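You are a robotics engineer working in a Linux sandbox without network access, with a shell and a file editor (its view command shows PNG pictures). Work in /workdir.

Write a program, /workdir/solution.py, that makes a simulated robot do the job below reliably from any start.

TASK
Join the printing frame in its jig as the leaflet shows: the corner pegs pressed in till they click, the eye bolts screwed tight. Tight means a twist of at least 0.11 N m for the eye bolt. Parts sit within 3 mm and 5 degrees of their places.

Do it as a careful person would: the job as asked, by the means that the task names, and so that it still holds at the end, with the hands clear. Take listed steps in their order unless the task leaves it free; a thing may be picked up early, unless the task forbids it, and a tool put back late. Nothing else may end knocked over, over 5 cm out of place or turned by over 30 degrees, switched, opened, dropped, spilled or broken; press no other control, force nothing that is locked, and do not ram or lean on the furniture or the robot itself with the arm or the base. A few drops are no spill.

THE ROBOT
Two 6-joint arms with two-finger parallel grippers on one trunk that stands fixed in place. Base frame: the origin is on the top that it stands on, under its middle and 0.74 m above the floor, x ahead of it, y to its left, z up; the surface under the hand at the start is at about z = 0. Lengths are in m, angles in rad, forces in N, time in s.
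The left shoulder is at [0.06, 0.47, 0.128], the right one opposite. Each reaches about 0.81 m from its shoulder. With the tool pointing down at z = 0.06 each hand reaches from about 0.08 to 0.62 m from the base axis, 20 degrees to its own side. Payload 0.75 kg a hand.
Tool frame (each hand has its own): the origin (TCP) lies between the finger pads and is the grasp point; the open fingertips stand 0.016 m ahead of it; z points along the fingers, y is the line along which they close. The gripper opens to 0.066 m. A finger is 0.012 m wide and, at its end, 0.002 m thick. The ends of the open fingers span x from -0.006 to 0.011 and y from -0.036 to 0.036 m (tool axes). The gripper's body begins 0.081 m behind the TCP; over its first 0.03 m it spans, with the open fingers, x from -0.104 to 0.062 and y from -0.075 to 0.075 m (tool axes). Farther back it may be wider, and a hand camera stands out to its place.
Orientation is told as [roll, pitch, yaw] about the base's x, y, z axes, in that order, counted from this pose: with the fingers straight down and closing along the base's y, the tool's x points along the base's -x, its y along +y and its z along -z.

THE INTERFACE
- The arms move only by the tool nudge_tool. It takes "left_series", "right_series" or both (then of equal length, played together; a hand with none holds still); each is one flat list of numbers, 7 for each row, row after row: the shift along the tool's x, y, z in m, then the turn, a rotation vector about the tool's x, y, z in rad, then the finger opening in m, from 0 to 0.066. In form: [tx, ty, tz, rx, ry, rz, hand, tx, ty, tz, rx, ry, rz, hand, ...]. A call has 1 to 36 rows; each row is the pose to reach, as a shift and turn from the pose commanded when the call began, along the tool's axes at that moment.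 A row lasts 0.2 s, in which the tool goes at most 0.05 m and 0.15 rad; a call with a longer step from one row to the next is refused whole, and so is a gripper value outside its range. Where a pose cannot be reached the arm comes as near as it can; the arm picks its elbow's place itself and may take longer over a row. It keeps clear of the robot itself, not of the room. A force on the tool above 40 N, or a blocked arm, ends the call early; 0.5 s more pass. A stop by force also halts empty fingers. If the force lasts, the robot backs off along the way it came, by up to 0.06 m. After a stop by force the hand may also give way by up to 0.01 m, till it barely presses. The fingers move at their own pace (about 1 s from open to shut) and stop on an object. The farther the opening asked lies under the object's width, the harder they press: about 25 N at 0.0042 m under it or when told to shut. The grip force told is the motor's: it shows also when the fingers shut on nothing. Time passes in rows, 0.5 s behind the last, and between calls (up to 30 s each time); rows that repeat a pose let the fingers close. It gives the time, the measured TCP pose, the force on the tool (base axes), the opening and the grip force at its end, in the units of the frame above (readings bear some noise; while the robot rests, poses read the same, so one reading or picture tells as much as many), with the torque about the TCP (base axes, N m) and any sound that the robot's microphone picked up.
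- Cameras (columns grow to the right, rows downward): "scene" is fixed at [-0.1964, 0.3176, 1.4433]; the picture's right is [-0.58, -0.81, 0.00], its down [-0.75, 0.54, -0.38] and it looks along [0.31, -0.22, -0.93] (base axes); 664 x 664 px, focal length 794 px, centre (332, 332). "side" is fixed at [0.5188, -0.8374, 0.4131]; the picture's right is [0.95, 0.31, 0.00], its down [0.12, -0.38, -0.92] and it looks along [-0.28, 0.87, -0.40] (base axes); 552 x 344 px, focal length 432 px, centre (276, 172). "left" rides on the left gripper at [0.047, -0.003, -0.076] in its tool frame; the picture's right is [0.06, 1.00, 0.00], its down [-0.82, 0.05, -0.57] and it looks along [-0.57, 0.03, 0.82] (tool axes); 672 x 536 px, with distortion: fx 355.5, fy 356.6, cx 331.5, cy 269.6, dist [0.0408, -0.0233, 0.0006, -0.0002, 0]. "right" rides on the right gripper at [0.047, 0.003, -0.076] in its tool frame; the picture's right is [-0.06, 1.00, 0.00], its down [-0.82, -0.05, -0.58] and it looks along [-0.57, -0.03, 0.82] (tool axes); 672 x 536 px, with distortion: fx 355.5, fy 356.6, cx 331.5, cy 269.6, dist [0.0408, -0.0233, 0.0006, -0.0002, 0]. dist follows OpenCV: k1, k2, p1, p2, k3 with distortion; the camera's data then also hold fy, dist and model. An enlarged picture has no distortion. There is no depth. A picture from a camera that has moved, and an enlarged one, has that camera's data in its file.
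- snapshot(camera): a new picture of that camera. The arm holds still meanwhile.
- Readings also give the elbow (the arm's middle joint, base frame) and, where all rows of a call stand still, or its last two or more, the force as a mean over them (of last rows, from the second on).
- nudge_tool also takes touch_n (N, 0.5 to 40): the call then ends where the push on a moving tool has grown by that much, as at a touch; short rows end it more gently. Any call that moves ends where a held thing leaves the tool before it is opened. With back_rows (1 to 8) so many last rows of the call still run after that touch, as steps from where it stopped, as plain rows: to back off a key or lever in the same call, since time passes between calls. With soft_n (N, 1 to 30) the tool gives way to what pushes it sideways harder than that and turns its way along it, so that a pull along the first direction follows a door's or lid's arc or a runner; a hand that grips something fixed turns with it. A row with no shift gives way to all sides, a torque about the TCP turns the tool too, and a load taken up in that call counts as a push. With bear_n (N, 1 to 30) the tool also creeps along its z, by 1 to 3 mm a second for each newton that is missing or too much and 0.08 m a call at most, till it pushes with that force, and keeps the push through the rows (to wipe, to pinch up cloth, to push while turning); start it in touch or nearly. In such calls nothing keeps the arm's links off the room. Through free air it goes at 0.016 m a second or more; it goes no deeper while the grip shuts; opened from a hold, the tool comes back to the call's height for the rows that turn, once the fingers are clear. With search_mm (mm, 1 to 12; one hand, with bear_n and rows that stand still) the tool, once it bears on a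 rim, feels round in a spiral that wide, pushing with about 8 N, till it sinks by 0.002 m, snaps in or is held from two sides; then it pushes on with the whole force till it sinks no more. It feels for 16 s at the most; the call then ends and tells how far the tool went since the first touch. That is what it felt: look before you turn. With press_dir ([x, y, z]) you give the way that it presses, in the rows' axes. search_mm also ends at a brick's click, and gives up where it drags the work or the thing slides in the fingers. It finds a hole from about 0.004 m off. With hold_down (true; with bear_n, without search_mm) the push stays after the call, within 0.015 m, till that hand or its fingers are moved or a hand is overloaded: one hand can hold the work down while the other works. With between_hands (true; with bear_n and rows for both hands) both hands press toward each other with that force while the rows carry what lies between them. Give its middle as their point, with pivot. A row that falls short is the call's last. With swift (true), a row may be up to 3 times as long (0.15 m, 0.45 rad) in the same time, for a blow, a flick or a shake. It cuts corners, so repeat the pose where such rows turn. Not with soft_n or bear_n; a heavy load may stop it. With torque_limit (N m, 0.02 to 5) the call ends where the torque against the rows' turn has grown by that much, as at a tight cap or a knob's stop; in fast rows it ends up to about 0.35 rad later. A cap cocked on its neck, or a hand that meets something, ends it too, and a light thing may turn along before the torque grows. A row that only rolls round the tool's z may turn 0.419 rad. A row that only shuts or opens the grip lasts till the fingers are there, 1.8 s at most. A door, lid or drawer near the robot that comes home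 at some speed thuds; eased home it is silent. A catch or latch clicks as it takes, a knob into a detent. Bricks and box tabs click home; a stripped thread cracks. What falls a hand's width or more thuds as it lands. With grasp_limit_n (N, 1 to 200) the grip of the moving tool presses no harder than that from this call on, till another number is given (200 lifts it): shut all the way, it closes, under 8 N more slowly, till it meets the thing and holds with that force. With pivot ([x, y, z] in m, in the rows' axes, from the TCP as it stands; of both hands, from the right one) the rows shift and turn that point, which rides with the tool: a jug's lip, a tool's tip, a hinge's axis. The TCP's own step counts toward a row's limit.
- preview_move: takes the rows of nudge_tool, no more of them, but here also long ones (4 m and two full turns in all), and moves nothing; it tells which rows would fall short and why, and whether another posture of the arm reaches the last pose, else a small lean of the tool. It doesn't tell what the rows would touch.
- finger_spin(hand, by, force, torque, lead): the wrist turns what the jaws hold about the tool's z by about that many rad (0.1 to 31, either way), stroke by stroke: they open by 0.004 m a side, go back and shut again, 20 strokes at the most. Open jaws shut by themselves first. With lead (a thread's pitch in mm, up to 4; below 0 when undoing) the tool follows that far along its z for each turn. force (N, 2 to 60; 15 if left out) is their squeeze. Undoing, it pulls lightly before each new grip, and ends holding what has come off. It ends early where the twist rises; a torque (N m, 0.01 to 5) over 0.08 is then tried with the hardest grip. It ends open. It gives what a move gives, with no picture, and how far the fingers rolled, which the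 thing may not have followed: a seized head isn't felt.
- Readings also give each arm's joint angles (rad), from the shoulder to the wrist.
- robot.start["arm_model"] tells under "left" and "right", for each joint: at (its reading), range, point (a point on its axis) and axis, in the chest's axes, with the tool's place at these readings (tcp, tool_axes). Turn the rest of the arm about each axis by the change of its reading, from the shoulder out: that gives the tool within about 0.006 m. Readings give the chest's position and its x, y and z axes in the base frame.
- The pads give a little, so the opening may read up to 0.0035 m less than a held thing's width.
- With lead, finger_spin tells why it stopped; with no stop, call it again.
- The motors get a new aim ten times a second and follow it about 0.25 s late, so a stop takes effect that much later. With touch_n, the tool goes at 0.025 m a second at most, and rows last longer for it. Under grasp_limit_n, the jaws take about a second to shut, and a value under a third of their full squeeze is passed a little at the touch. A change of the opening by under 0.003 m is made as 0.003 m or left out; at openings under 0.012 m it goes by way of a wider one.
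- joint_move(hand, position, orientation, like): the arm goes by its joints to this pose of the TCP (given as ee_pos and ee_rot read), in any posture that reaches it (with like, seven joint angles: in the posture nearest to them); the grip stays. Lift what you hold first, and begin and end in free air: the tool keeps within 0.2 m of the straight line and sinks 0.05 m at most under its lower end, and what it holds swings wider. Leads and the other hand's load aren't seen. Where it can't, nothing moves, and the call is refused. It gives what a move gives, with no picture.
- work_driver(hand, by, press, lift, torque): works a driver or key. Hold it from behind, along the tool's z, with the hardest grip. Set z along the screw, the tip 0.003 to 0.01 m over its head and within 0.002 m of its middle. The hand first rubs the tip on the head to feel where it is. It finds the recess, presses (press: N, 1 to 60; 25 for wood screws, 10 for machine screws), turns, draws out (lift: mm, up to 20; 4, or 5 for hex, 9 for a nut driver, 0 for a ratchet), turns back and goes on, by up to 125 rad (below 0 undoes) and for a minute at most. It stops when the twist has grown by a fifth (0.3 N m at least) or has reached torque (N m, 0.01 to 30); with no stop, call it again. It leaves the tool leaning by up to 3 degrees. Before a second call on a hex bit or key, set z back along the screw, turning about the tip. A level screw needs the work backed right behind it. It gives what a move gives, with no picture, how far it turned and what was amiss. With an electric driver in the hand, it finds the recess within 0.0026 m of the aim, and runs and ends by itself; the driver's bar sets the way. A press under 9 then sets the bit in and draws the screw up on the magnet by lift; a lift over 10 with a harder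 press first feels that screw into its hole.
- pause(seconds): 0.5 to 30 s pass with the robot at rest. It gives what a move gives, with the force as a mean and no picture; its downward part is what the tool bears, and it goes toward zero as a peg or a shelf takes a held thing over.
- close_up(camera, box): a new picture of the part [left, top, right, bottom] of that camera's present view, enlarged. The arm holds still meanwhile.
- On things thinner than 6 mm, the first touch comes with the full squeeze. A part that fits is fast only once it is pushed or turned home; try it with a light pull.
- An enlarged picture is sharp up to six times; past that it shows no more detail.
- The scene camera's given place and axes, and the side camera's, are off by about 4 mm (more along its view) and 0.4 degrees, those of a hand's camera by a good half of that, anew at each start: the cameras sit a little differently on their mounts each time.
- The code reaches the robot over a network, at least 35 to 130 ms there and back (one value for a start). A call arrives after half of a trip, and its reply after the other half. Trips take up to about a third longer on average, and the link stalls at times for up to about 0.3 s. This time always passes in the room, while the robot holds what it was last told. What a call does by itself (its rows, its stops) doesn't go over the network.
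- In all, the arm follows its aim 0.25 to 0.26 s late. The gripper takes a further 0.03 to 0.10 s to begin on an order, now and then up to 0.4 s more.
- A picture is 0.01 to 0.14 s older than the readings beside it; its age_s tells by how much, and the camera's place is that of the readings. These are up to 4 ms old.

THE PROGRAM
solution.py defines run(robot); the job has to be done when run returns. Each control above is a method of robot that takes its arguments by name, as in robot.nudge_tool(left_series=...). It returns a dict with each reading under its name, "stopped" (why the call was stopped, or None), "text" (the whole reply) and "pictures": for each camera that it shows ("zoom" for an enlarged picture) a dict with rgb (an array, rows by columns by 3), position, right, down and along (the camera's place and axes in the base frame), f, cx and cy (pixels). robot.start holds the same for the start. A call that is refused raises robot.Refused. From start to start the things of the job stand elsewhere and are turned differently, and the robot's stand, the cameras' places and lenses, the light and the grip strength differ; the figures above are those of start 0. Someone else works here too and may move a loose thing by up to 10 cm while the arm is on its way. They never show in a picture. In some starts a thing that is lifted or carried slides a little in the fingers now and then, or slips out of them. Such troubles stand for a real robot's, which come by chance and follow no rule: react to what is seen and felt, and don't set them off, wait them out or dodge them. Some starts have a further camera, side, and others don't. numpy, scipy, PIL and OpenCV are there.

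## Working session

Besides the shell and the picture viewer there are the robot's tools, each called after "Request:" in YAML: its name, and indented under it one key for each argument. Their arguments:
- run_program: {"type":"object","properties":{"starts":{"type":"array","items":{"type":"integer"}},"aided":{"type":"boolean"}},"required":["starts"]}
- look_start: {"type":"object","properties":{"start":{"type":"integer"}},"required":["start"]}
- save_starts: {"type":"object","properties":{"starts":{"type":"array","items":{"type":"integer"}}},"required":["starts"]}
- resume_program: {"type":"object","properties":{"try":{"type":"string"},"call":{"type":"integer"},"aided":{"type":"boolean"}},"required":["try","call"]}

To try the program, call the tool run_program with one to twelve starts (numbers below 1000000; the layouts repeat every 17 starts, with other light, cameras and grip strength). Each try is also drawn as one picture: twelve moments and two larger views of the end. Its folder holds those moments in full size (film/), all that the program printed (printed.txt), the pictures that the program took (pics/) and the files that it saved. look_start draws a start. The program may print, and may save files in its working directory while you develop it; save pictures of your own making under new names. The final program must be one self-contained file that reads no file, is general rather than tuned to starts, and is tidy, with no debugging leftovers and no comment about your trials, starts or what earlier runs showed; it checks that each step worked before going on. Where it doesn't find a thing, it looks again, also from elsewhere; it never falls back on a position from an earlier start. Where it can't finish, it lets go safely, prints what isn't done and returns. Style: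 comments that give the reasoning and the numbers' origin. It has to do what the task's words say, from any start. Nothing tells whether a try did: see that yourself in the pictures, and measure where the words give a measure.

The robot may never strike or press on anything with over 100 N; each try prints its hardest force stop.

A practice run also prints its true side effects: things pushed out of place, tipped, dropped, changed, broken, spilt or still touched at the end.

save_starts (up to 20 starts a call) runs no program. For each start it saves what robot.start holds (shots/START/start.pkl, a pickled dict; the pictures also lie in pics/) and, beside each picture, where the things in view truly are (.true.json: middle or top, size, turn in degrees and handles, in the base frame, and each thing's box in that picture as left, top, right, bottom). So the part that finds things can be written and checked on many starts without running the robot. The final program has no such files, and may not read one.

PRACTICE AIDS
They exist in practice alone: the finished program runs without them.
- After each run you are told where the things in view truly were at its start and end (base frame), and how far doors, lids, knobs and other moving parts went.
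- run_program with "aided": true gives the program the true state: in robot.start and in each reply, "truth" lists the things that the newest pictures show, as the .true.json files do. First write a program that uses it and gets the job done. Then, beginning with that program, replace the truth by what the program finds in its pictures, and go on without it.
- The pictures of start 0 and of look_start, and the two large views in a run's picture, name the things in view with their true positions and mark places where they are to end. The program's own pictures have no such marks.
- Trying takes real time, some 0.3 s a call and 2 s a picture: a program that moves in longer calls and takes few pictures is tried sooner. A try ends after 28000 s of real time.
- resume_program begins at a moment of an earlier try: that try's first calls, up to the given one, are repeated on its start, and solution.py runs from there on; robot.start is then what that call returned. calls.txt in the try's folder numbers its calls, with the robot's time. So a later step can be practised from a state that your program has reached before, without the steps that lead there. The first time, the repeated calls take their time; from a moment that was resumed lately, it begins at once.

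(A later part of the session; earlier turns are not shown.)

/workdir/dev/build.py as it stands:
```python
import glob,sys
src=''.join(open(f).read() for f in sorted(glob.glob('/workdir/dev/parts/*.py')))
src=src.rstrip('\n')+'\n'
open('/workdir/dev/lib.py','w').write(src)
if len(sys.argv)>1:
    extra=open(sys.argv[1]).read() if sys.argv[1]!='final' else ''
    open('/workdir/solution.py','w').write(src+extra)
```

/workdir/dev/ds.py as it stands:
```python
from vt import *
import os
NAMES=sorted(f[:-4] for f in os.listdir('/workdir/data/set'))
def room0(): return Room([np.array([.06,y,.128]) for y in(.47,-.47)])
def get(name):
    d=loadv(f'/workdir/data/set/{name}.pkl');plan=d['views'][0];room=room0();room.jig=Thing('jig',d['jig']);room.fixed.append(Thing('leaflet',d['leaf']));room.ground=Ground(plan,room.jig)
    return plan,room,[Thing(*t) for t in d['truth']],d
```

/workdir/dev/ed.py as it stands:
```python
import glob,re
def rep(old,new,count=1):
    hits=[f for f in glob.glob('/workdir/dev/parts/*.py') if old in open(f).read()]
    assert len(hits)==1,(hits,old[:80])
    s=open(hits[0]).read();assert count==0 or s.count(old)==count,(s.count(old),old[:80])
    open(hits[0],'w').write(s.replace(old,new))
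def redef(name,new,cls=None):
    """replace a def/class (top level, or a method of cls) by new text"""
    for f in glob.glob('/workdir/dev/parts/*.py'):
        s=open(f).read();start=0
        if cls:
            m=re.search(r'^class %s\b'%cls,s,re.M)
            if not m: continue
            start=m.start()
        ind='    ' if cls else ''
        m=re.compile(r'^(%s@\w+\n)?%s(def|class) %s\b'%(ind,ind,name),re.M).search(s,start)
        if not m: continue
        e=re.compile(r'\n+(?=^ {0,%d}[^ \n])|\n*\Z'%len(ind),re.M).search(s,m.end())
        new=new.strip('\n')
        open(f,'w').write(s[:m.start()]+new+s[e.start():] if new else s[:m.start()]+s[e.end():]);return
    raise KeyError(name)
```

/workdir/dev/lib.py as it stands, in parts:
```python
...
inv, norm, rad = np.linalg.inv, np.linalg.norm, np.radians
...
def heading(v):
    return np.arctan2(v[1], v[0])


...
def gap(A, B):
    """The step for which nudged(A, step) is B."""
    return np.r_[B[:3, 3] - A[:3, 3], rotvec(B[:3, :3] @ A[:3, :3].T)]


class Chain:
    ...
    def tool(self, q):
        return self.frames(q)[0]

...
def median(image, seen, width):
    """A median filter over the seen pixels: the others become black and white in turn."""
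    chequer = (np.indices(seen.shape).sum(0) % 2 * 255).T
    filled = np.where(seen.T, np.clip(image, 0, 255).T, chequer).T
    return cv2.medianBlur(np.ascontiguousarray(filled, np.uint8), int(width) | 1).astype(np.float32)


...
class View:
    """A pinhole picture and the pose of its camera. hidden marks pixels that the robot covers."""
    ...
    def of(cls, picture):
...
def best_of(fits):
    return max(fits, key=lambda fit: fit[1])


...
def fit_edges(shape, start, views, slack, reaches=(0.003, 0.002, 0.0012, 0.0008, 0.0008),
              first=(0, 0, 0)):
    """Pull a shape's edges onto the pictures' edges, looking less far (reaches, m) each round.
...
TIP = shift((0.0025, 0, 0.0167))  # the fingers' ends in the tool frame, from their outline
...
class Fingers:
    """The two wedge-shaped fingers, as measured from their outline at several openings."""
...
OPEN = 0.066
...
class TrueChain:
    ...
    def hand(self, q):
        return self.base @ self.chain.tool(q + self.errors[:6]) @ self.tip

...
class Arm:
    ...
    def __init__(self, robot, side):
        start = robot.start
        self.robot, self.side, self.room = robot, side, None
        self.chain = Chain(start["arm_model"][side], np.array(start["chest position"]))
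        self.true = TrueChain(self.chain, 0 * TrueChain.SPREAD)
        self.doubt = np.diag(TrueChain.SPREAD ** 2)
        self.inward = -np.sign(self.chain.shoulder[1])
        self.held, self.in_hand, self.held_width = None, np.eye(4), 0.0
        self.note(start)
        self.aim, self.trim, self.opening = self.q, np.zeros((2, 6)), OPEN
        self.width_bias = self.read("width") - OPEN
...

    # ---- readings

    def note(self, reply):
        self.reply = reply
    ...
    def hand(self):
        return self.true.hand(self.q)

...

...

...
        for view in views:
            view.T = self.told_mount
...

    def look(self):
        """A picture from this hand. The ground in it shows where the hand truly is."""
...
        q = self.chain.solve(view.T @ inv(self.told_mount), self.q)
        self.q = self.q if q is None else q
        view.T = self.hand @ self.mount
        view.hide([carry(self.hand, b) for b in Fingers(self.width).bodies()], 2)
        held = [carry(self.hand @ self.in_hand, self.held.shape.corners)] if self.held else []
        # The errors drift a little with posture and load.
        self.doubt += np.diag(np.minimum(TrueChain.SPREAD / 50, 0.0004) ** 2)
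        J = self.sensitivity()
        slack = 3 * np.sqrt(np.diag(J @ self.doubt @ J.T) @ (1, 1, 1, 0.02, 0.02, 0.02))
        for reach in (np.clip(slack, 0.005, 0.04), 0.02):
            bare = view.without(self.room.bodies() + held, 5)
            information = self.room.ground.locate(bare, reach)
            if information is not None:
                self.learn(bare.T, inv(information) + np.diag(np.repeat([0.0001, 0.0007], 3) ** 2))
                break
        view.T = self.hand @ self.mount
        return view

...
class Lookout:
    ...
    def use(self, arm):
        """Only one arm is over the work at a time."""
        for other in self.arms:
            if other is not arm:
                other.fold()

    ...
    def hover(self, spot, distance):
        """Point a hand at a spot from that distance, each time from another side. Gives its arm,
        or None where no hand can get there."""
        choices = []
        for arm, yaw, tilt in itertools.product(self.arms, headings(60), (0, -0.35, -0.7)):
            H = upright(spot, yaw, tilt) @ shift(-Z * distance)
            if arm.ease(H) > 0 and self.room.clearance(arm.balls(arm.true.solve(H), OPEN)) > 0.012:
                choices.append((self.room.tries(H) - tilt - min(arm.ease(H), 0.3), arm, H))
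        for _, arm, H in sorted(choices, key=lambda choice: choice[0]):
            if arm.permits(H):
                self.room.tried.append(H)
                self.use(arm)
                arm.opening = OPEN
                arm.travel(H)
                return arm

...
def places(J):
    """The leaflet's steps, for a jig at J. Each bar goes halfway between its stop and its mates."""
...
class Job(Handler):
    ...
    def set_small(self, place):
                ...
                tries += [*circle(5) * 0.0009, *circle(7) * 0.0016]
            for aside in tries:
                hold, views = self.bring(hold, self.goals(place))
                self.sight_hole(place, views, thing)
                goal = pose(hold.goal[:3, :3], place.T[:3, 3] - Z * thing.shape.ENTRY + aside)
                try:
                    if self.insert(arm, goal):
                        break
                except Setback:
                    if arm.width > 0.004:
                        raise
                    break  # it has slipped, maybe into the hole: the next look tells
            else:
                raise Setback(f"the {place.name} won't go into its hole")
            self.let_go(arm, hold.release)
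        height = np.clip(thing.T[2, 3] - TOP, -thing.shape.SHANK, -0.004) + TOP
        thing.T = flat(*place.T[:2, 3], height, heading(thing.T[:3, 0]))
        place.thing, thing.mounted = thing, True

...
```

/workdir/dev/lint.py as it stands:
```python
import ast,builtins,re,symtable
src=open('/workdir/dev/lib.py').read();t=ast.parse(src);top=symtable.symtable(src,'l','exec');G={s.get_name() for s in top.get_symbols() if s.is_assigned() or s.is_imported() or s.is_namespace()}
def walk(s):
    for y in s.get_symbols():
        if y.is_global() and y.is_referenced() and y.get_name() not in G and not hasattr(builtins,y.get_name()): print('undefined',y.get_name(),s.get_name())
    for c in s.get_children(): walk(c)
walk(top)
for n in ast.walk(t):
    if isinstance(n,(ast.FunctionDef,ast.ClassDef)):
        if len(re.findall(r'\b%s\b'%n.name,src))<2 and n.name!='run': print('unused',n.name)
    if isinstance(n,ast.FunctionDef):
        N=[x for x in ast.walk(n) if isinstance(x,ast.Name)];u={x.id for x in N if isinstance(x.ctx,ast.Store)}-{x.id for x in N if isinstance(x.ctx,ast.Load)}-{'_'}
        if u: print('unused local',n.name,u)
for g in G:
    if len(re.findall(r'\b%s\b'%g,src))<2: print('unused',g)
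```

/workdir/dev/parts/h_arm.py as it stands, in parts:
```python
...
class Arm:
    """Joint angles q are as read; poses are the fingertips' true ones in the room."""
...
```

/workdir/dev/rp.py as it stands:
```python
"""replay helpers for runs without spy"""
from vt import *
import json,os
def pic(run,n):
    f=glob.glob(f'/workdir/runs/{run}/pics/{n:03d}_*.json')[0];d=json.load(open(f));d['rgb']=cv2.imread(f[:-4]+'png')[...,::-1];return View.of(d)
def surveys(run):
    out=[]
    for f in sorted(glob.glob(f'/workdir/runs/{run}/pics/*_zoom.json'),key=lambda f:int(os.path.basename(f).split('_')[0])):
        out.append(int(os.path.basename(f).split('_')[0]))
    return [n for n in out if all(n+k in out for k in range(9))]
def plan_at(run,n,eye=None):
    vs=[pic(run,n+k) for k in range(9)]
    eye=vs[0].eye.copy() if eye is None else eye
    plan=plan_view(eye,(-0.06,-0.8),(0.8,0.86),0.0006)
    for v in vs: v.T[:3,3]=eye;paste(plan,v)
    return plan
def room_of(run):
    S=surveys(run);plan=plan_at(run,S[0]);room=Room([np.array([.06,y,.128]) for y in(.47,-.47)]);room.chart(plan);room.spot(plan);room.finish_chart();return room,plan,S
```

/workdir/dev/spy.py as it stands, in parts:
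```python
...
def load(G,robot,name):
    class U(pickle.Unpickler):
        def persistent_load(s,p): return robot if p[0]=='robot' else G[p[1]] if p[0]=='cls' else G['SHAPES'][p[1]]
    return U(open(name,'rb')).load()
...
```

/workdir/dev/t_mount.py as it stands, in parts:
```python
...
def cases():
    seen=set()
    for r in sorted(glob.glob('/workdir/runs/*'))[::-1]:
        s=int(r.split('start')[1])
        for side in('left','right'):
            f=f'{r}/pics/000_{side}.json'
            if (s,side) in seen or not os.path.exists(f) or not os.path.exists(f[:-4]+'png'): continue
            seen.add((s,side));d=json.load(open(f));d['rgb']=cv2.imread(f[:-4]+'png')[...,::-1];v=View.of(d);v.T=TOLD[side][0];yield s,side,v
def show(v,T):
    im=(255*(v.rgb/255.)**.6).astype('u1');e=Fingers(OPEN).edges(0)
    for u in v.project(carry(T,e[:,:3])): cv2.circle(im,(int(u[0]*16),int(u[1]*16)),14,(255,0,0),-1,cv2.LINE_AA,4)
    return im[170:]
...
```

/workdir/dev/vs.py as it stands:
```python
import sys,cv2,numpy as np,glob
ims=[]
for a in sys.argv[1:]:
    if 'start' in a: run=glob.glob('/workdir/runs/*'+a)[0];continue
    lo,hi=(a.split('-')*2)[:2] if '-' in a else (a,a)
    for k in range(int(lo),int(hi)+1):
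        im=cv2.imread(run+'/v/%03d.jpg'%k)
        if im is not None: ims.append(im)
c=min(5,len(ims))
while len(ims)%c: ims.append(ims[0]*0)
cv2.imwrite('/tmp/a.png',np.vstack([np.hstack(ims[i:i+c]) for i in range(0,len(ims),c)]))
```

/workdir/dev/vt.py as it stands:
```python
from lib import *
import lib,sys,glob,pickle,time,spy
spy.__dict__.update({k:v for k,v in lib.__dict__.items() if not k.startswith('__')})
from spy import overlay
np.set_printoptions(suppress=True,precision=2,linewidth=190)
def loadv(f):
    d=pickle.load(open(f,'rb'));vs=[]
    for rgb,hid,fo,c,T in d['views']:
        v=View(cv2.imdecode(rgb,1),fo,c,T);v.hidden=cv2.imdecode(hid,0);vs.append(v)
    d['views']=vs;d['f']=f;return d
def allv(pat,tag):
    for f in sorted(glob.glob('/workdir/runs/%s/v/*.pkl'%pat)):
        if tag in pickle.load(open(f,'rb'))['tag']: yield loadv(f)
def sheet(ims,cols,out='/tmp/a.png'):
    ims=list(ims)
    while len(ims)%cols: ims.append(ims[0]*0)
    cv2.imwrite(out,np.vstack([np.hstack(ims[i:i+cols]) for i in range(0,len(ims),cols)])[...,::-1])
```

View /tmp/a.png

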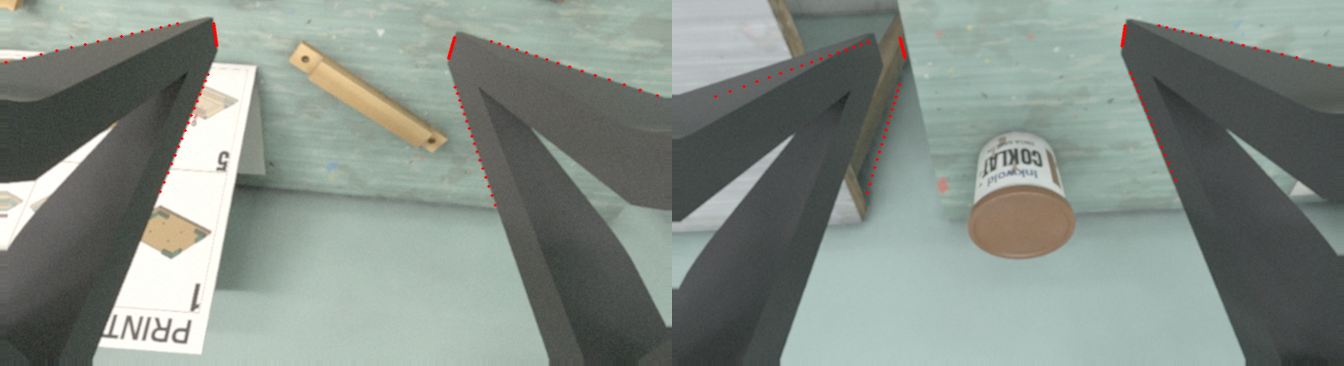

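```bash
cd /workdir/dev; cat > e_tmp.py <<'EOF'
from ed import *
rep('''        view = View.of(start["pictures"][side])
        view.T = self.told_mount = inv(self.chain.tool(self.q)) @ view.T
        # The camera sits some millimetres off its told place; the fingers in view show where.
        fingers = fit_edges(Fingers(OPEN), TIP, [view], [0.003] * 3 + [0.004] * 3,
                            (0.01, 0.006, 0.003, 0.0015, 0.001, 0.0006))[0]
        self.mount = inv(fingers) @ view.T
''','''        self.first_view = View.of(start["pictures"][side])
        self.told_mount = inv(self.chain.tool(self.q)) @ self.first_view.T
        self.mount = inv(TIP) @ self.told_mount
''')
rep('''    def look(self):
        """A picture from this hand. The ground in it shows where the hand truly is."""
        view = View.of(self.robot.snapshot(camera=self.side)["pictures"][self.side])
''','''    def snapshot(self):
        return View.of(self.robot.snapshot(camera=self.side)["pictures"][self.side])

    def find_fingers(self):
        """The camera sits some millimetres off its told place; the open fingers show where.
        An edge behind them may pose as theirs, but not in two pictures from different places."""
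        views, slack = [self.first_view, self.snapshot()], [0.003] * 3 + [0.004] * 3
        for view in views:
            view.T = self.told_mount
        reaches = 0.006, 0.004, 0.003, 0.0015, 0.001, 0.0006
        fingers = best_of(fit_edges(Fingers(OPEN), TIP, views, slack, reaches, step)
                          for step in itertools.product((0, 0.004, -0.004), repeat=3))[0]
        self.mount = inv(fingers) @ self.told_mount

    def look(self):
        """A picture from this hand. The ground in it shows where the hand truly is."""
        view = self.snapshot()
''')
rep('''        self.use(arm)
        waist = heading(self.room.jig.middle - arm.chain.shoulder)
''','''        self.use(arm)
        arm.find_fingers()
        waist = heading(self.room.jig.middle - arm.chain.shoulder)
''')
EOF
./py e_tmp.py && ./py build.py && ./py lint.py
cat > t_tmp.py <<'EOF'
from t_mount import *
R=[]
for s,side,v in cases():
    T0,m0,_=fit_edges(Fingers(OPEN),TIP,[v],[0.003]*3+[0.004]*3,(0.01,0.006,0.003,0.0015,0.001,0.0006))
    F=[fit_edges(Fingers(OPEN),TIP,[v],[0.003]*3+[0.004]*3,(0.006, 0.004, 0.003, 0.0015, 0.001, 0.0006),st) for st in itertools.product((0,.004,-.004),repeat=3)]
    T,m,_=best_of(F);d=gap(T0,T)*1e3;k=sum(norm(gap(T,f[0])[:3])<.0002 for f in F)
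    if norm(d[:3])>.1 or k<15 or m<.95: print(s,side,d,m0,m,k)
EOF
time ./py t_tmp.py
```

```text
unused run
117 right [ 0.04 -0.03 -0.08 -0.03 -0.01  0.03] 0.9012901057804505 0.9131235796389771 27
100 right [ 3.74 -3.03 -8.4   0.01 -0.17  1.16] 0.8854166666666666 0.9895833333333334 2
20 right [ 0. -0. -0.  0. -0. -0.] 0.946236559139785 0.946236559139785 27
real	0m41.450s
user	0m41.644s
sys	0m0.268s
```

```bash
cd /workdir/dev; sed 's/  */ /g' ../runs/041_start125/log.txt | awk '/SET_SMALL left eye/{f=1} f' | grep -v -e 'thing [^b]' -e CHECKP -e innov -e RECOUNT -e SEARCH | awk '/STAND_UP/{f=1} f' | head -110 | cut -c1-170
```

```text
 #524 STAND_UP 
 #524 travel left [303.8 22.3 92.2] tilt 1.01
 #526 step l z92.2 [-0.5 0.8 -1.4 -0.4 8.7 2.6] F [-0.7 2.4 0. ] M9 w28.1 
 #528 step l z62.2 [-0.8 1.3 -1.5 1.1 7.9 3.2] F [ 1. -1.2 1.3] M2 w28.1 *
 #529 step l z47.2 [-0.7 0.7 -1.5 0.3 6.5 -0.7] F [-0.4 -0.9 1. ] M3 w28.1 *
 #530 step l z47.2 [ 1.7 1.2 -0.5 2.7 2.9 6.8] F [ 1.7 -1.4 -1.1] M-9 w28.1 *
 #531 step l z48.7 [ 3. 2.3 -1.6 9.2 -3.5 7.2] F [ 0.2 0.5 -2. ] M5 w28.1 *
 #532 step l z50.1 [ 3.4 1.9 -0.8 4.9 -1.7 4.3] F [ 1.4 0.6 -2.2] M4 w28.1 *
 #533 step l z51.4 [ 4.4 2.2 -1.2 6.9 -6.7 1.7] F [ 0.9 0.4 -2.8] M-6 w28.1 *
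 #534 step l z52.6 [ 4.1 2.4 -0.2 2.7 -8.5 4.9] F [ 2.5 -0.7 -2.7] M-3 w28.1 *
 #535 step l z53.7 [ 4.7 1.7 0.8 2.3 -10.1 2.1] F [-0.1 2.8 0.4] M-3 w28.1 *
 #536 step l z54.8 [ 4.4 2.1 0.4 2.5 -4.6 0.4] F [-0.4 3.5 -1. ] M-6 w28.1 *
 #537 step l z55.7 [ 4.5 2.5 0.1 2.4 -13. 5.8] F [0.1 3.6 0.3] M2 w28.1 *
 #538 step l z56.5 [ 4.7 2.1 -0.4 4.1 -11.2 6. ] F [ 0.1 3.8 -0.9] M4 w28.1 *
 #539 step l z57.3 [ 4.6 2.4 -0.3 4.1 -10.4 5.2] F [-1.4 3.2 0.3] M1 w28.1 *
 #540 step l z57.9 [ 4.7 2.3 -0.1 -0.5 -13.9 4.5] F [-1.4 4.5 -1.5] M2 w28.1 *
 #541 step l z57.9 [ 4.3 2.2 -0.1 0.2 -11.9 4.1] F [-1.5 4. -0.7] M-1 w28.1 
 #542 step l z57.9 [ 3. 2.2 0.2 3.7 -1.5 1.7] F [-1.5 4.6 -1.3] M6 w28.1 
 #543 step l z57.9 [ 2.2 1.5 -0.2 3.8 -1.5 1.7] F [ 2.4 -2.6 0.1] M-1 w28.1 
 #544 step l z57.9 [ 1.2 0.6 -1.4 3.9 -1.4 3.8] F [ 3.1 -2.4 -1.9] M-3 w28.1 
 #545 step l z57.9 [ 0.8 0.6 -1.2 -0.7 -1.9 1. ] F [ 1.9 0.3 -1.6] M2 w28.1 
 #546 step l z57.9 [ 0.3 -0.1 0.4 0.2 -1.8 0.5] F [-0.8 3.8 0.4] M1 w28.1 
 #547 step l z57.9 [-0.4 -0.1 0. -0.1 0.2 0.3] F [-2.3 3.6 -0.4] M6 w28.1 *
 #548 step l z87.9 [ 0.8 0.8 -1.4 3.8 -3.2 3.5] F [ 0.3 -0.6 -1.6] M5 w28.1 *
 #548 travel left [409.6 44.8 102.9] tilt 0.45
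 #550 step l z102.9 [ 0.4 1.2 -2.9 5.1 1.8 1. ] F [ 2.8 -2.6 0.1] M-2 w28.1 
 in hand [-0. 0. 1.2 37.8 75.2 2.1] merit 1.15 0.91 n 35 v 37
 #552 travel left [409.6 45.5 104. ] tilt 0.52
 #554 step l z104.0 [-1. -0.2 -2.2 6.1 -0.7 -5.6] F [ 2.8 -2.3 -0.6] M-5 w27.4 
 in hand [ 0.2 -0.3 -0.4 132.7 -7.4 212.4] merit 1.15 0.90 n 35 v 38
 hole [ 0. -0.6]
 #556 INSERT 
 #557 step l z73.8 [-1.8 -0.1 -1. 3.9 0.3 -2.5] F [ 2.2 -2.2 -1.1] M0 w27.1 
 #558 step l z69.8 [-0.3 0.7 0.9 -0.5 -2.4 -6.7] F [ 0. -0.2 1.3] M-5 w27.1 
 #559 step l z69.8 [-0.2 0.7 -0.4 -0.2 3.5 3.4] F [-2. 2.5 -0.7] M4 w27.1 
 #560 step l z69.8 [ 0.4 -0.1 0.5 0.9 0.2 5.2] F [-1.6 1.2 -1.4] M-1 w27.1 
 #561 step l z69.8 [-1.1 -0. -0.2 0.3 1.6 -6.7] F [ 0.6 -0.5 -0.9] M-1 w27.1 
 #562 step l z69.8 [ 0.2 0.8 -0.7 5.5 -1.1 -1.3] F [ 0.8 -0.9 0.2] M0 w27.1 
 #563 step l z69.8 [ 0.4 0.9 -0.6 5.5 -1.1 0.7] F [ 0. 0.8 -0.5] M-3 w27.1 
 #564 step l z69.8 [-0.2 -0.9 0.3 -4.4 0.1 -0.6] F [-0.4 -0.7 -1. ] M-3 w27.1 
 #565 step l z67.2 [ 0.2 0.4 0.1 -0.2 0.6 5. ] F [-0.3 -1.1 0.6] M-2 w27.1 *
 #566 step l z64.4 [ 0.5 -0.2 0.6 -0.6 -1.4 4.1] F [ 0. -1.1 1.1] M0 w27.1 *
 #567 step l z61.6 [ 0.6 0.2 -0.4 3.3 -0.2 4.2] F [-0.2 0.7 1.1] M4 w27.1 *
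#568 SETBACK a bolt has slipped from the fingers @ call < step < lower < insert < set_small < work < run < run < <module>
 #569 PUT_ASIDE 
 #570 step l z60.8 [-0. -0.1 -0.1 -1.5 1.3 -0.9] F [-0.6 -0.1 -0.9] M4 w5.4 *
 #571 grip 0.0 -> 5.4 33.1 moved [-0.1 -0. 0.1 -0. 0. -0. ]
 #572 step l z75.8 [-1.5 0.8 -6.4 11.5 8.8 -6.4] F [-0.2 -1.1 -3. ] M2 w5.4 *
 #573 step l z84.5 [-2.1 0.5 -6.5 12.5 9.1 -7.3] F [ 0.8 -0.8 -5.7] M0 w5.4 *
 #574 step l z93.0 [-0.6 1.9 -7. 14.3 7. 0.1] F [ 0.6 -0.6 -4.8] M3 w5.6 *
 in hand [ 0.7 0.3 -1.8 -300.1 -208. 139.9] merit 0.63 0.51 n 35 v 39
 #576 LAY_DOWN 
 #576 travel left [403.2 176.1 61.4] tilt 0.60
 #578 step l z61.4 [ 3.4 -0.6 8.1 -19.6 -14.1 13.4] F [-3.2 6.4 11.1] M-3 w3.9 
 #579 step l z36.4 [ 12.4 3.6 24.1 -54. -44.8 53.1] F [-6.1 8.5 25.3] M15 w5.6 
 #580 step l z56.9 [ 9.8 2.4 5.5 -30. -17.8 40.8] F [3.3 1.7 7.2] M2 w5.3 *
 lower left 46.0
 #580 LET_GO 
 #581 grip 17.6 -> 17.4 0.6 moved [ 0.7 -1.5 2.7 -3.9 -7.2 -2.1]
 #582 step l z73.0 [-0.5 -0.2 0.5 -4.6 1. 2.6] F [ 0.3 -1.7 -2.5] M-7 w17.4 *
 #583 step l z85.0 [-0.4 -0.5 0.2 -6.3 0.7 5.8] F [ 0.4 0.5 -1.9] M-4 w17.3 *
 #584 step l z110.0 [-0.1 -0.9 0.4 -6.7 0.7 2.2] F [ 0.2 -0.8 -0.7] M-7 w17.3 *
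 #584 PUT_ASIDE 
 #585 step r z211.7 [-1. -0.8 -1. 1. 3. -4. ] F [-0.6 1.1 -1.5] M-1 w0.0 *
 thing bolt holder [334. 366.5 12. ] 1.60 False None
 thing bolt [357.3 424.6 7.2] 1.31 False (array([359., 427., 7.]), array([ 1.7, 2.4, -0.2]), 46.0, 100)
 thing bolt [434.6 179.8 3. ] 1.15 False (array([410., 174., 68.]), array([-24.6, -5.8, 65. ]), 7.0, 0)
 #605 SET_SMALL left eye bolt
 #605 TAKE bolt [434.6 179.8 3. ] cpu 54
 #605 HOVER 
 #605 travel left [434.6 179.8 73. ] tilt 0.00
 #607 step l z73.0 [ 1.1 0. 1.3 -6.3 -3.5 3.1] F [-2.1 1.2 -0.6] M-4 w66.0 
 examine bolt [ -9.4 -4.4 17.1 -517.1 -283.4 3045. ] merit 1.12/0.93 nv 3 askew n 334 v 40
 #609 HOVER 
 #609 travel left [425.3 175.4 80.1] tilt 0.00
 #611 step l z80.1 [ 0.4 -1.2 -0.1 -3.5 1.1 0.7] F [ 3.1 -1.3 -0.3] M-1 w66.0 
 examine bolt [ 12. -4.1 7.1 -390.2 -121.7 1460.5] merit 1.13/0.74 nv 1 askew n 328 v 41
 #613 travel left [434.2 171.9 75.6] tilt 0.00
 #615 step l z75.6 [ 0.5 -0.3 0.5 -2.1 -3.9 5.2] F [0.1 0.5 1.2] M0 w42.0 
#617 SETBACK a bolt isn't where it was @ dismiss < take < fetch < set_small < work < run < run < <module> < _ru
 examine bolt [0. 0. 0. 0. 0. 0.] merit 1.13/0.39 nv 1 askew n 165 v 42
 #618 PUT_ASIDE 
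 #619 step l z76.0 [-0.6 0.9 -1.3 2.3 4.2 -0. ] F [-1.6 1. -0.5] M3 w42.0 *
 #620 step l z89.8 [-0.1 -0.6 0.4 -0.1 1.2 -1. ] F [ 0.1 -0.7 -1.8] M2 w42.0 *
 #620 PUT_ASIDE 
 #621 step r z209.9 [-1.5 -0.7 0. -1.9 -2. -6. ] F [-1.6 -0.3 -0.9] M-1 w0.0 *
 thing bolt holder [334. 366.5 12. ] 1.60 False None
 thing bolt [357.3 424.6 7.2] 1.31 False (array([359., 427., 7.]), array([ 1.7, 2.4, -0.2]), 46.0, 100)
 thing bolt [432.7 184.2 2. ] 1.16 False (array([409., 178., 68.]), array([-23.7, -6.2, 66. ]), 9.0, 0)
 #641 SET_SMALL left eye bolt
 #641 TAKE bolt [432.7 184.2 2. ] cpu 98
 #641 HOVER 
 #641 travel left [432.7 184.2 72. ] tilt 0.00
 #643 step l z72.0 [-0.4 0.3 0.3 -0.6 2.3 2.8] F [-2.7 1.8 0.6] M-2 w66.0 
#645 SETBACK a bolt isn't where it was @ dismiss < visit < take < fetch < set_small < work < run < run < <modul
 examine bolt [0. 0. 0. 0. 0. 0.] merit 1.16/0.84 nv 1 askew n 166 v 43
 #646 PUT_ASIDE 
 #647 step l z72.0 [ 0.2 0. 0.3 -0.1 1.1 -1.6] F [-0.8 0.4 0.4] M-1 w66.0 *
 #648 step l z87.3 [ 0.3 -0.1 1. 1.6 -0.7 -1. ] F [ 1.4 -0.4 -0.8] M0 w66.0 *
 #648 PUT_ASIDE 
 #649 step r z210.6 [-1. -0.7 0. -0. 0. -0. ] F [ 0.1 0.3 -1.1] M-1 w0.0 *
 thing bolt holder [334. 366.5 12. ] 1.60 False None
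 thing bolt [357.3 424.6 7.2] 1.31 False (array([359., 427., 7.]), array([ 1.7, 2.4, -0.2]), 46.0, 100)
 thing bolt [432.4 184. 3.2] 1.15 False (array([409., 178., 68.]), array([-23.4, -6. , 64.8]), 9.0, 0)
 #669 SET_SMALL left eye bolt
 #669 TAKE bolt [432.4 184. 3.2] cpu 108
 #669 HOVER 
 #669 travel left [432.4 184. 73.2] tilt 0.00
 #671 step l z73.2 [ 0.8 0.5 0.3 -1.2 3.3 4.4] F [-2. 3.2 0.1] M-1 w66.0 
#673 SETBACK a bolt isn't where it was @ dismiss < visit < take < fetch < set_small < work < run < run < <modul
```

```bash
cd /workdir/dev; cat > e_tmp.py <<'EOF'
from ed import *
redef('snapshot','','Arm')
redef('find_fingers','''
    def find_mount(self, view):
        """The camera sits some millimetres off its told place; the open fingers show where.
        Whatever is dark behind them may pose as their outline, so each pixel is taken from the
        lighter of two pictures: this one and the first."""
        view = copy.copy(view)
        view.rgb, view.T = np.maximum(view.rgb, self.first_view.rgb), self.told_mount
        slack, reaches = [0.004] * 6, (0.003, 0.003, 0.0015, 0.001, 0.0006)
        fingers = best_of(fit_edges(Fingers(OPEN), TIP, [view], slack, reaches, step)
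                          for step in itertools.product((-0.006, -0.002, 0.002, 0.006), repeat=3))
        return inv(fingers[0]) @ self.told_mount
''','Arm')
rep('''        view = self.snapshot()
''','''        view = View.of(self.robot.snapshot(camera=self.side)["pictures"][self.side])
        if self.mount is None:
            self.mount = self.find_mount(view)
''')
rep('''        self.told_mount = inv(self.chain.tool(self.q)) @ self.first_view.T
        self.mount = inv(TIP) @ self.told_mount
''','''        self.mount, self.told_mount = None, inv(self.chain.tool(self.q)) @ self.first_view.T
''')
rep('''        arm.find_fingers()
''','')
rep('''                except Setback:
                    if arm.width > 0.004:
                        raise
                    break  # it has slipped, maybe into the hole: the next look tells
''','''                except Setback:  # it may be caught in the hole, so it isn't pulled: a look will tell
                    break
''')
EOF
./py e_tmp.py && ./py build.py && ./py lint.py
grep -n -B3 -A3 'def find_mount' parts/h_arm.py
cat > t_tmp.py <<'EOF'
from t_mount import *
from multiprocessing import Pool
cv2.setNumThreads(1)
def one(c):
    s,side,v=c
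    r=sorted(glob.glob(f'/workdir/runs/*start{s}'))[-1];fs=[f for f in sorted(glob.glob(f'{r}/pics/*_{side}.json'),key=lambda f:int(os.path.basename(f).split('_')[0]))]
    if len(fs)<2: return
    d=json.load(open(fs[1]));d['rgb']=cv2.imread(fs[1][:-4]+'png')[...,::-1];w=View.of(d)
    a=Arm.__new__(Arm);a.first_view=v;a.told_mount=v.T;t=time.process_time();T=v.T@inv(a.find_mount(w));t=time.process_time()-t
    T0,m0,_=fit_edges(Fingers(OPEN),TIP,[v],[0.003]*3+[0.004]*3,(0.01,0.006,0.003,0.0015,0.001,0.0006))
    w.T=v.T;T1,m1,_=fit_edges(Fingers(OPEN),T,[w],[0.003]*3+[0.004]*3,(0.001,0.0006))
    w.rgb=np.maximum(w.rgb,v.rgb)
    return s,side,gap(T0,T)[:3]*1e3,gap(T1,T)[:3]*1e3,m0,m1,t,show(w,T)
R=[r for r in Pool(2).map(one,list(cases())) if r];ims=[]
for r in R:
    if norm(r[2])>.25 or r[5]<.95: print(*r[:-1]);ims.append(r[-1])
print(len(R),np.median([r[2] for r in R],0),np.median([abs(r[2]) for r in R],0),np.std([r[3] for r in R],0));sheet(ims[:4],2)
EOF
time ./py t_tmp.py
```

```text
unused run
110-
111-    # ---- looking
112-
113:    def find_mount(self, view):
114-        """The camera sits some millimetres off its told place; the open fingers show where.
115-        Whatever is dark behind them may pose as their outline, so each pixel is taken from the
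116-        lighter of two pictures: this one and the first."""
127 right [ 0.08  0.06 -0.34] [-0.03 -0.    0.1 ] 1.0 1.0 0.605259679
125 right [ 0.13  0.13 -0.6 ] [-0.03 -0.04  0.13] 1.0 0.989247311827957 0.6466561649999996
124 left [ 0.05  0.01 -0.17] [-0.04 -0.01  0.19] 1.0 0.9475995075296604 0.6320380989999999
123 right [ 0.04  0.01 -0.31] [-0.1  -0.    0.26] 1.0 1.0 0.5745595230000005
120 right [-0.01 -0.    0.01] [ 0.04  0.01 -0.23] 1.0 0.9473684210526315 0.5879361690000002
117 right [ 4.38 -3.37 -9.55] [-0.07  0.03  0.15] 0.9012901057804505 0.9999396007016127 0.5903723520000002
113 right [ 0.08  0.   -0.29] [-0.07  0.01  0.3 ] 0.9885983955777282 0.9888888888888889 0.5828253920000002
111 left [ 0.08 -0.02 -0.26] [-0.04  0.01  0.25] 0.989247311827957 0.967391304347826 0.5905187430000005
100 right [ 3.77 -3.05 -8.46] [ 0.02  0.06 -0.19] 0.8854166666666666 1.0 0.604514086
4 left [ 0.09  0.   -0.36] [-0.08  0.02  0.31] 0.9733329994351863 0.989010989010989 0.5895334110000015
34 right [ 0.13  0.08 -0.54] [-0.09 -0.03  0.35] 1.0 0.9981667551648713 0.6517538800000011
33 left [ 0.07 -0.   -0.25] [-0.11 -0.03  0.28] 0.989010989010989 0.9770271305410575 0.6759390189999976
20 right [ 0.06 -0.02 -0.28] [-0.06 -0.03  0.18] 0.946236559139785 0.9728032384456019 0.6611006929999981
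1 right [ 0.01  0.02 -0.03] [ 0.07  0.04 -0.41] 1.0 0.9271878842274984 0.5959598680000013
96 [ 0.03  0.   -0.14] [0.04 0.01 0.15] [0.05 0.03 0.16]
real	0m36.052s
user	1m5.378s
sys	0m0.680s
```

View /tmp/a.png

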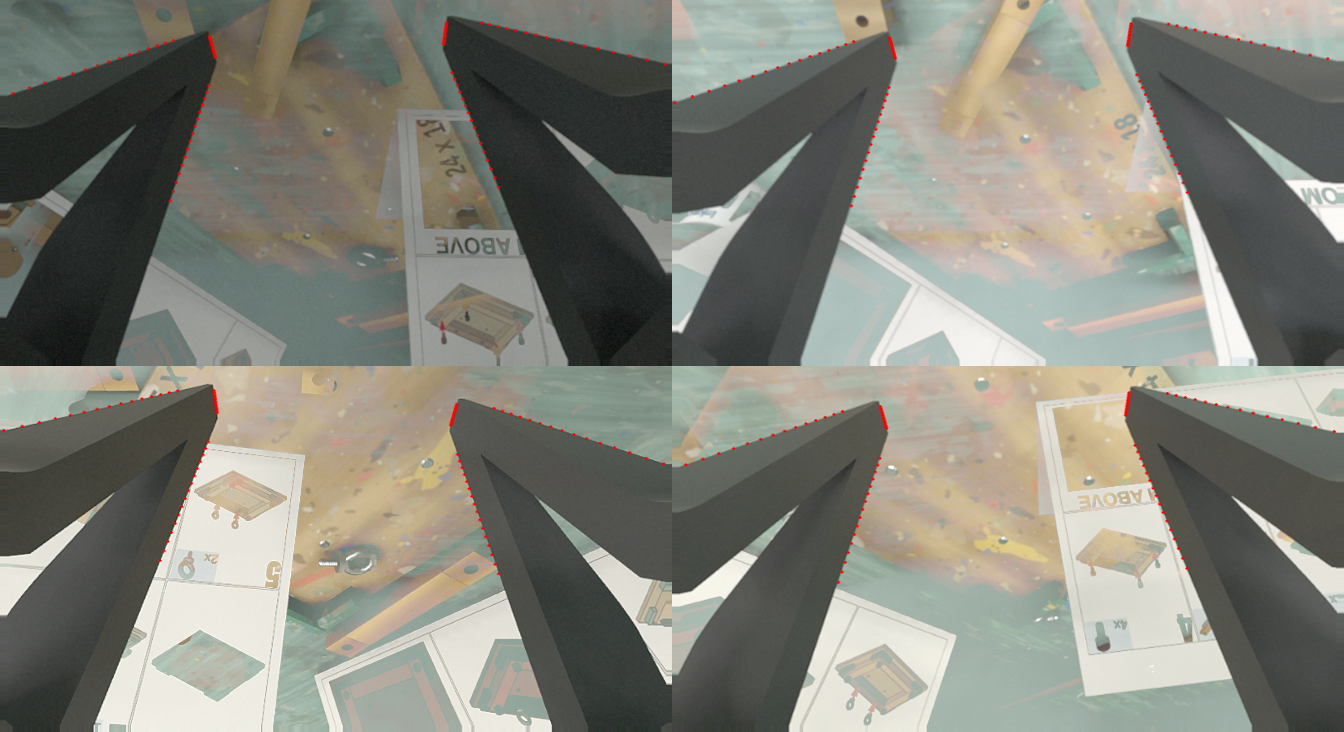

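```bash
cd /workdir/dev; ./lg 041_start118 140 | grep -v -e 'thing [^b]' -e 'thing bolt h' -e CHECKP -e PUT_ASIDE -e RECOUNT -e SEARCH | head -48; ./py vs.py 041_start118 1-5
```

```text
 #43 LAY_BAR dark long bar
 #43 TAKE dark bar [463. 434. 12.] cpu 24
 examine dark bar [-0. 0. -0. -0. 0. -0.1] merit 1.65/1.65 nv 3 n 4 v 1
 lower left 0.2
 #56 grip 0.0 -> 29.3 33.7 moved [-0.2 0. -0.4 0.1 1. 0. ]
 took left 0.03 tilts 0.00 0.00 to [356.7 150.2 12. ]
 in hand [-0.1 -0.1 0.3 10.8 -1.7 -0.6] merit 0.78 0.51 n 11 v 2
 #62 SEAT_BAR 
 lower left 15.5
 in hand [ 0.3 0. -0.2 2.4 31. -0.8] merit 0.81 0.50 n 12 v 3
 lower left 15.2
 in hand [ -0. 0.2 0.3 -16.6 10.5 3.3] merit 0.70 0.49 n 32 v 4
 lower left 13.1
 in hand [ 0.3 -0.2 -0.5 20.9 36.3 -5. ] merit 0.84 0.49 n 12 v 5
 lower left 13.2
 in hand [ 0.1 -0. -0.1 7.6 3.7 3.3] merit 0.82 0.49 n 12 v 6
 lower left 16.0
 in hand [ -0.4 0. -0. -9.2 -77.6 1.1] merit 0.77 0.50 n 12 v 7
 lower left 14.2
 in hand [ 0.3 0. -0.1 3.2 59.4 -5.2] merit 0.79 0.48 n 12 v 8
 lower left 13.0
 in hand [ 0.1 -0. 0. 0.5 -4.7 1.9] merit 0.79 0.48 n 12 v 9
 lower left 13.4
 in hand [-0. -0.1 0. 7.4 5.2 -0.4] merit 0.82 0.48 n 12 v 10
 lower left 15.4
 in hand [ -0.3 0.1 -0.1 -11.4 -61. 3.9] merit 0.75 0.50 n 12 v 11
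 lower left 15.6
 in hand [ 0.2 0. -0.1 1.2 27.6 -2.4] merit 0.76 0.50 n 12 v 12
 lower left 15.2
 in hand [-0.1 0. 0. -1.4 -6.1 1. ] merit 0.83 0.49 n 12 v 13
 lower left 15.2
 in hand [ 0.1 -0. -0.1 0.5 19.5 -1.9] merit 0.84 0.49 n 12 v 14
#135 SETBACK a dark bar won't go into the jig @ seat_bar < lay_bar < work < run < run < <module> < _run_code < _run_mo
 #138 grip 0.0 -> 29.3 33.0 moved [ 0.1 -0. 0.1 -0. 0. -0. ]
 in hand [-0.2 -0. 0.1 5. 11.6 -1.9] merit 0.79 0.48 n 11 v 15
 #144 LAY_DOWN 
 lower left -0.2
 #152 LET_GO 
 #153 grip 41.3 -> 41.1 0.0 moved [ 0.3 -0.5 -0.3 -1.1 -2. -0.1]
 thing bolt [384.2 567.4 8.3] 1.21 False (array([387., 566., 7.]), array([ 2.8, -1.4, -1.3]), 39.0, 100)
 thing bolt [219.3 290.4 27.9] 1.17 False (array([347., 197., 19.]), array([127.7, -93.4, -8.9]), 148.0, 100)
 #176 LAY_BAR dark long bar
 #176 TAKE dark bar [290. 154.1 24.4] cpu 34
 #176 HOVER 
 examine dark bar [-0.3 0.2 -0.7 1.8 30. -1.6] merit 1.60/0.74 nv 2 n 238 v 16
 examine dark bar [-0. -0. 0. -0. -0. 0.2] merit 1.61/1.61 nv 3 n 4 v 17
 lower left 0.6
 #193 grip 0.0 -> 29.3 33.0 moved [-0.2 0.1 0.1 2.1 1.9 -1. ]
```

View /tmp/a.png

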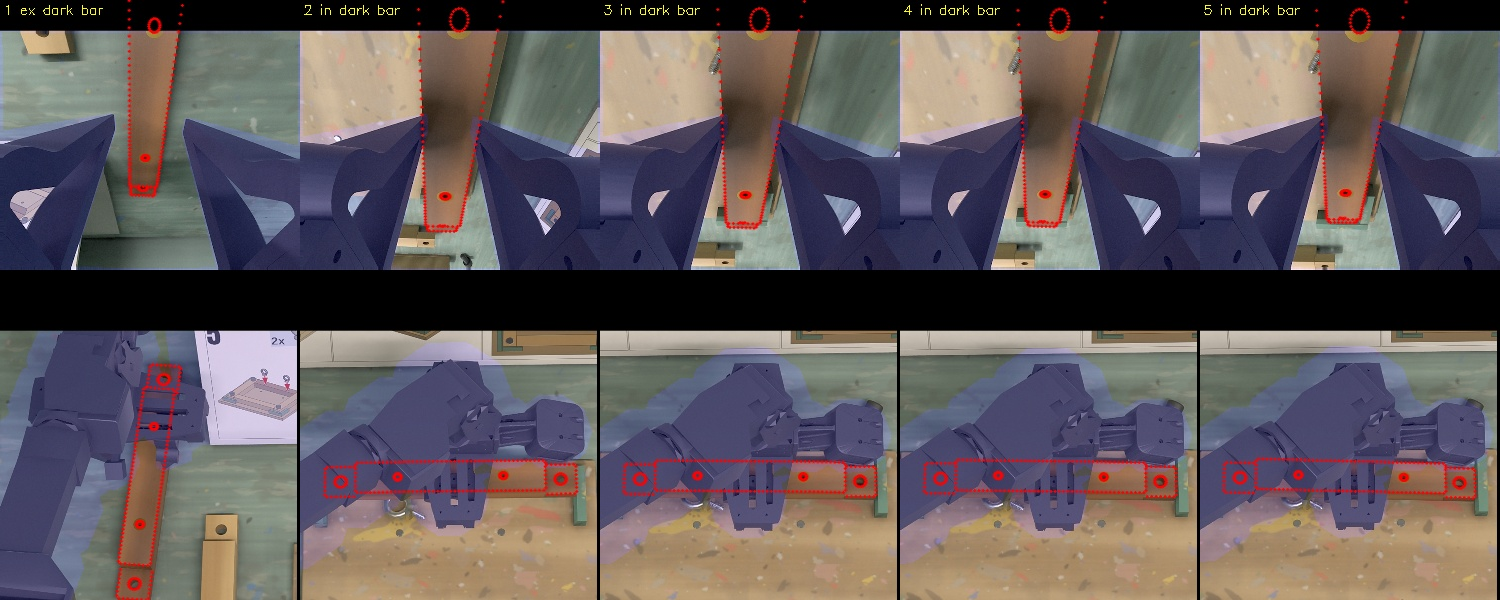

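```bash
cd /workdir/dev; cat mkset.py; ./py mkset.py 041 2>&1 | tail -3; ls ../data/set | wc -l; time ./py t_set.py 041 2>&1 | grep '|'
```

```text
"""builds data/set/NAME.pkl: plan, jig pose, wood things, truth of all things (plan frame)"""
import sys,os,glob,pickle
import tools
from vt import *
os.makedirs('/workdir/data/set',exist_ok=True)
def store(name,plan,truth,first=None):
    room=tools.room0()
    if first is None: room.chart(plan);jig=room.jig.T;leaf=room.fixed[-1].T
    else: plan.T=first['views'][0][4];jig=first['jig'];leaf=first['leaf']
    d=dict(views=[(cv2.imencode('.jpg',plan.rgb,[1,97])[1],cv2.imencode('.png',plan.hidden)[1],plan.focal,plan.centre,plan.T)],jig=jig,leaf=leaf)
    if first is None:
        wood=find_wood(Tones(plan),room.ground.height,[k for k in STOCK if k not in SMALL])
        A=np.array([min((t for t in truth if t.kind==w.kind),key=lambda t:norm(t.middle-w.middle)).middle[:2] for w in wood]);B=np.array([w.middle[:2] for w in wood])
        a,b=A@(1,1j),B@(1,1j);k=((b-b.mean())*(a-a.mean()).conj()).sum()/(abs(a-a.mean())**2).sum();d['map']=(k,b.mean()-k*a.mean());d['first']=name
    else: d['map']=first['map'];d['first']=first['first']
    k,c=d['map'];d['truth']=[]
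    for t in truth:
        p=k*(t.middle[:2]@(1,1j))+c;d['truth'].append((t.kind,shift((p.real-t.middle[0],p.imag-t.middle[1],0))@t.T))
    pickle.dump(d,open(f'/workdir/data/set/{name}.pkl','wb'));return d
for a in sys.argv[1:]:
    if a=='K':
        for K in range(15): store('K%02d'%K,*tools.plan_of(K))
        continue
    for run in sorted(glob.glob(f'/workdir/runs/{a}*')):
        first=last=None
        for n in range(1,40):
            if not os.path.exists(f'{run}/plan{n}.pkl'): break
            d=loadv(f'{run}/plan{n}.pkl');truth=[]
            for t in d['truth'].values():
                kind,T=tools.truthT(t)
                if kind and all(o.kind!=kind or norm(o.middle-Thing(kind,T).middle)>.004 for o in truth): truth.append(Thing(kind,T))
            P=np.array([t.middle for t in truth])
            if len(P)<10 or last is not None and norm(P[:,None]-last,axis=2).min(1).max()<.006: continue
            last=P;r=store('%s_%02d'%(os.path.basename(run).replace('start',''),n),d['views'][0],truth,first);first=first or r
204
041_118_01 10s clutter[ 0.61 -0.43] | bolt m0.99 e7 a0.02
041_118_02 13s  | bolt m0.95 e9 a0.03
041_118_03 13s  | bolt m0.91 e6 a0.01
041_118_04 17s  | bolt m0.95 e1 a0.02
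041_118_05 17s  | peg m1.11 e4 a1.56 | bolt m0.95 e3 a0.05
041_120_01 22s clutter[ 0.67 -0.59] | dark bar* m1.61 e1 a0.01 | peg m1.10 e5 a1.14
041_121_01 11s  | bolt* m0.70 e14 a0.47
041_121_05 14s  | bolt* m0.67 e14 a0.23
041_122_01 13s clutter[ 0.67 -0.6 ]clutter[ 0.57 -0.67] | bolt* m1.16 e1 a0.12
041_123_01 5s clutter[ 0.68 -0.71] | bolt* m1.11 e4 a0.26
041_124_01 15s clutter[ 0.34 -0.61]clutter[ 0.67 -0.51]clutter[ 0.61 -0.56] | bolt* m1.08 e1 a0.12 | peg* m0.70 e10 a1.87 | peg* m0.58 e14 a1.74
041_124_02 8s  | peg* m0.68 e10 a1.89
041_124_03 7s  | peg* m0.68 e9 a2.10
041_124_04 19s  | bolt* m1.08 e2 a0.10 | bolt* m0.94 e12 a2.05
041_125_03 77s  | pale bar* m1.22 e159 a1.55 | short bar* m1.28 e128 a1.56 | short bar* m1.08 e116 a1.56 | peg* m1.17 e23 a0.03 | bolt* m1.06 e70 a0.30 | peg* m1.05 e26 a0.59 | peg m0.74 e23 a1.34 | peg m0.55 e21 a1.38 | MISSED pale bar [0.26 0.11 0.04] | MISSED dark bar [0.41 0.12 0.04] | MISSED short bar [0.33 0.22 0.04] | MISSED short bar [0.35 0.01 0.04] | MISSED peg [0.27 0.   0.05] | MISSED peg [0.26 0.21 0.05] | MISSED peg [0.42 0.02 0.05] | MISSED peg [0.41 0.23 0.05] | MISSED bolt [0.41 0.17 0.07]
041_125_08 90s  | pale bar* m1.13 e164 a1.55 | peg* m1.17 e11 a0.21 | bolt* m1.14 e71 a0.09 | peg* m1.13 e13 a0.63 | peg m0.70 e32 a1.26 | peg m0.58 e30 a1.42 | MISSED pale bar [0.26 0.11 0.04] | MISSED dark bar [0.41 0.1  0.04] | MISSED short bar [0.34 0.21 0.05] | MISSED short bar [0.33 0.   0.03] | MISSED peg [0.27 0.21 0.06] | MISSED peg [0.42 0.2  0.06] | MISSED bolt [0.41 0.15 0.07]
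041_126_01 9s clutter[ 0.68 -0.63]clutter[ 0.62 -0.7 ] | MISSED peg [ 0.4  -0.34  0.01]
041_126_02 6s  | peg m1.02 e8 a2.30
041_127_01 7s clutter[ 0.67 -0.6 ]clutter[ 0.58 -0.68] | peg* m0.82 e5 a1.33
041_127_02 7s  | peg* m0.78 e11 a2.14
041_127_03 5s  | short bar m1.46 e15 a0.00 | peg m1.15 e6 a1.51 | peg* m1.01 e11 a2.06
real	4m17.116s
user	8m6.013s
sys	0m18.709s
```

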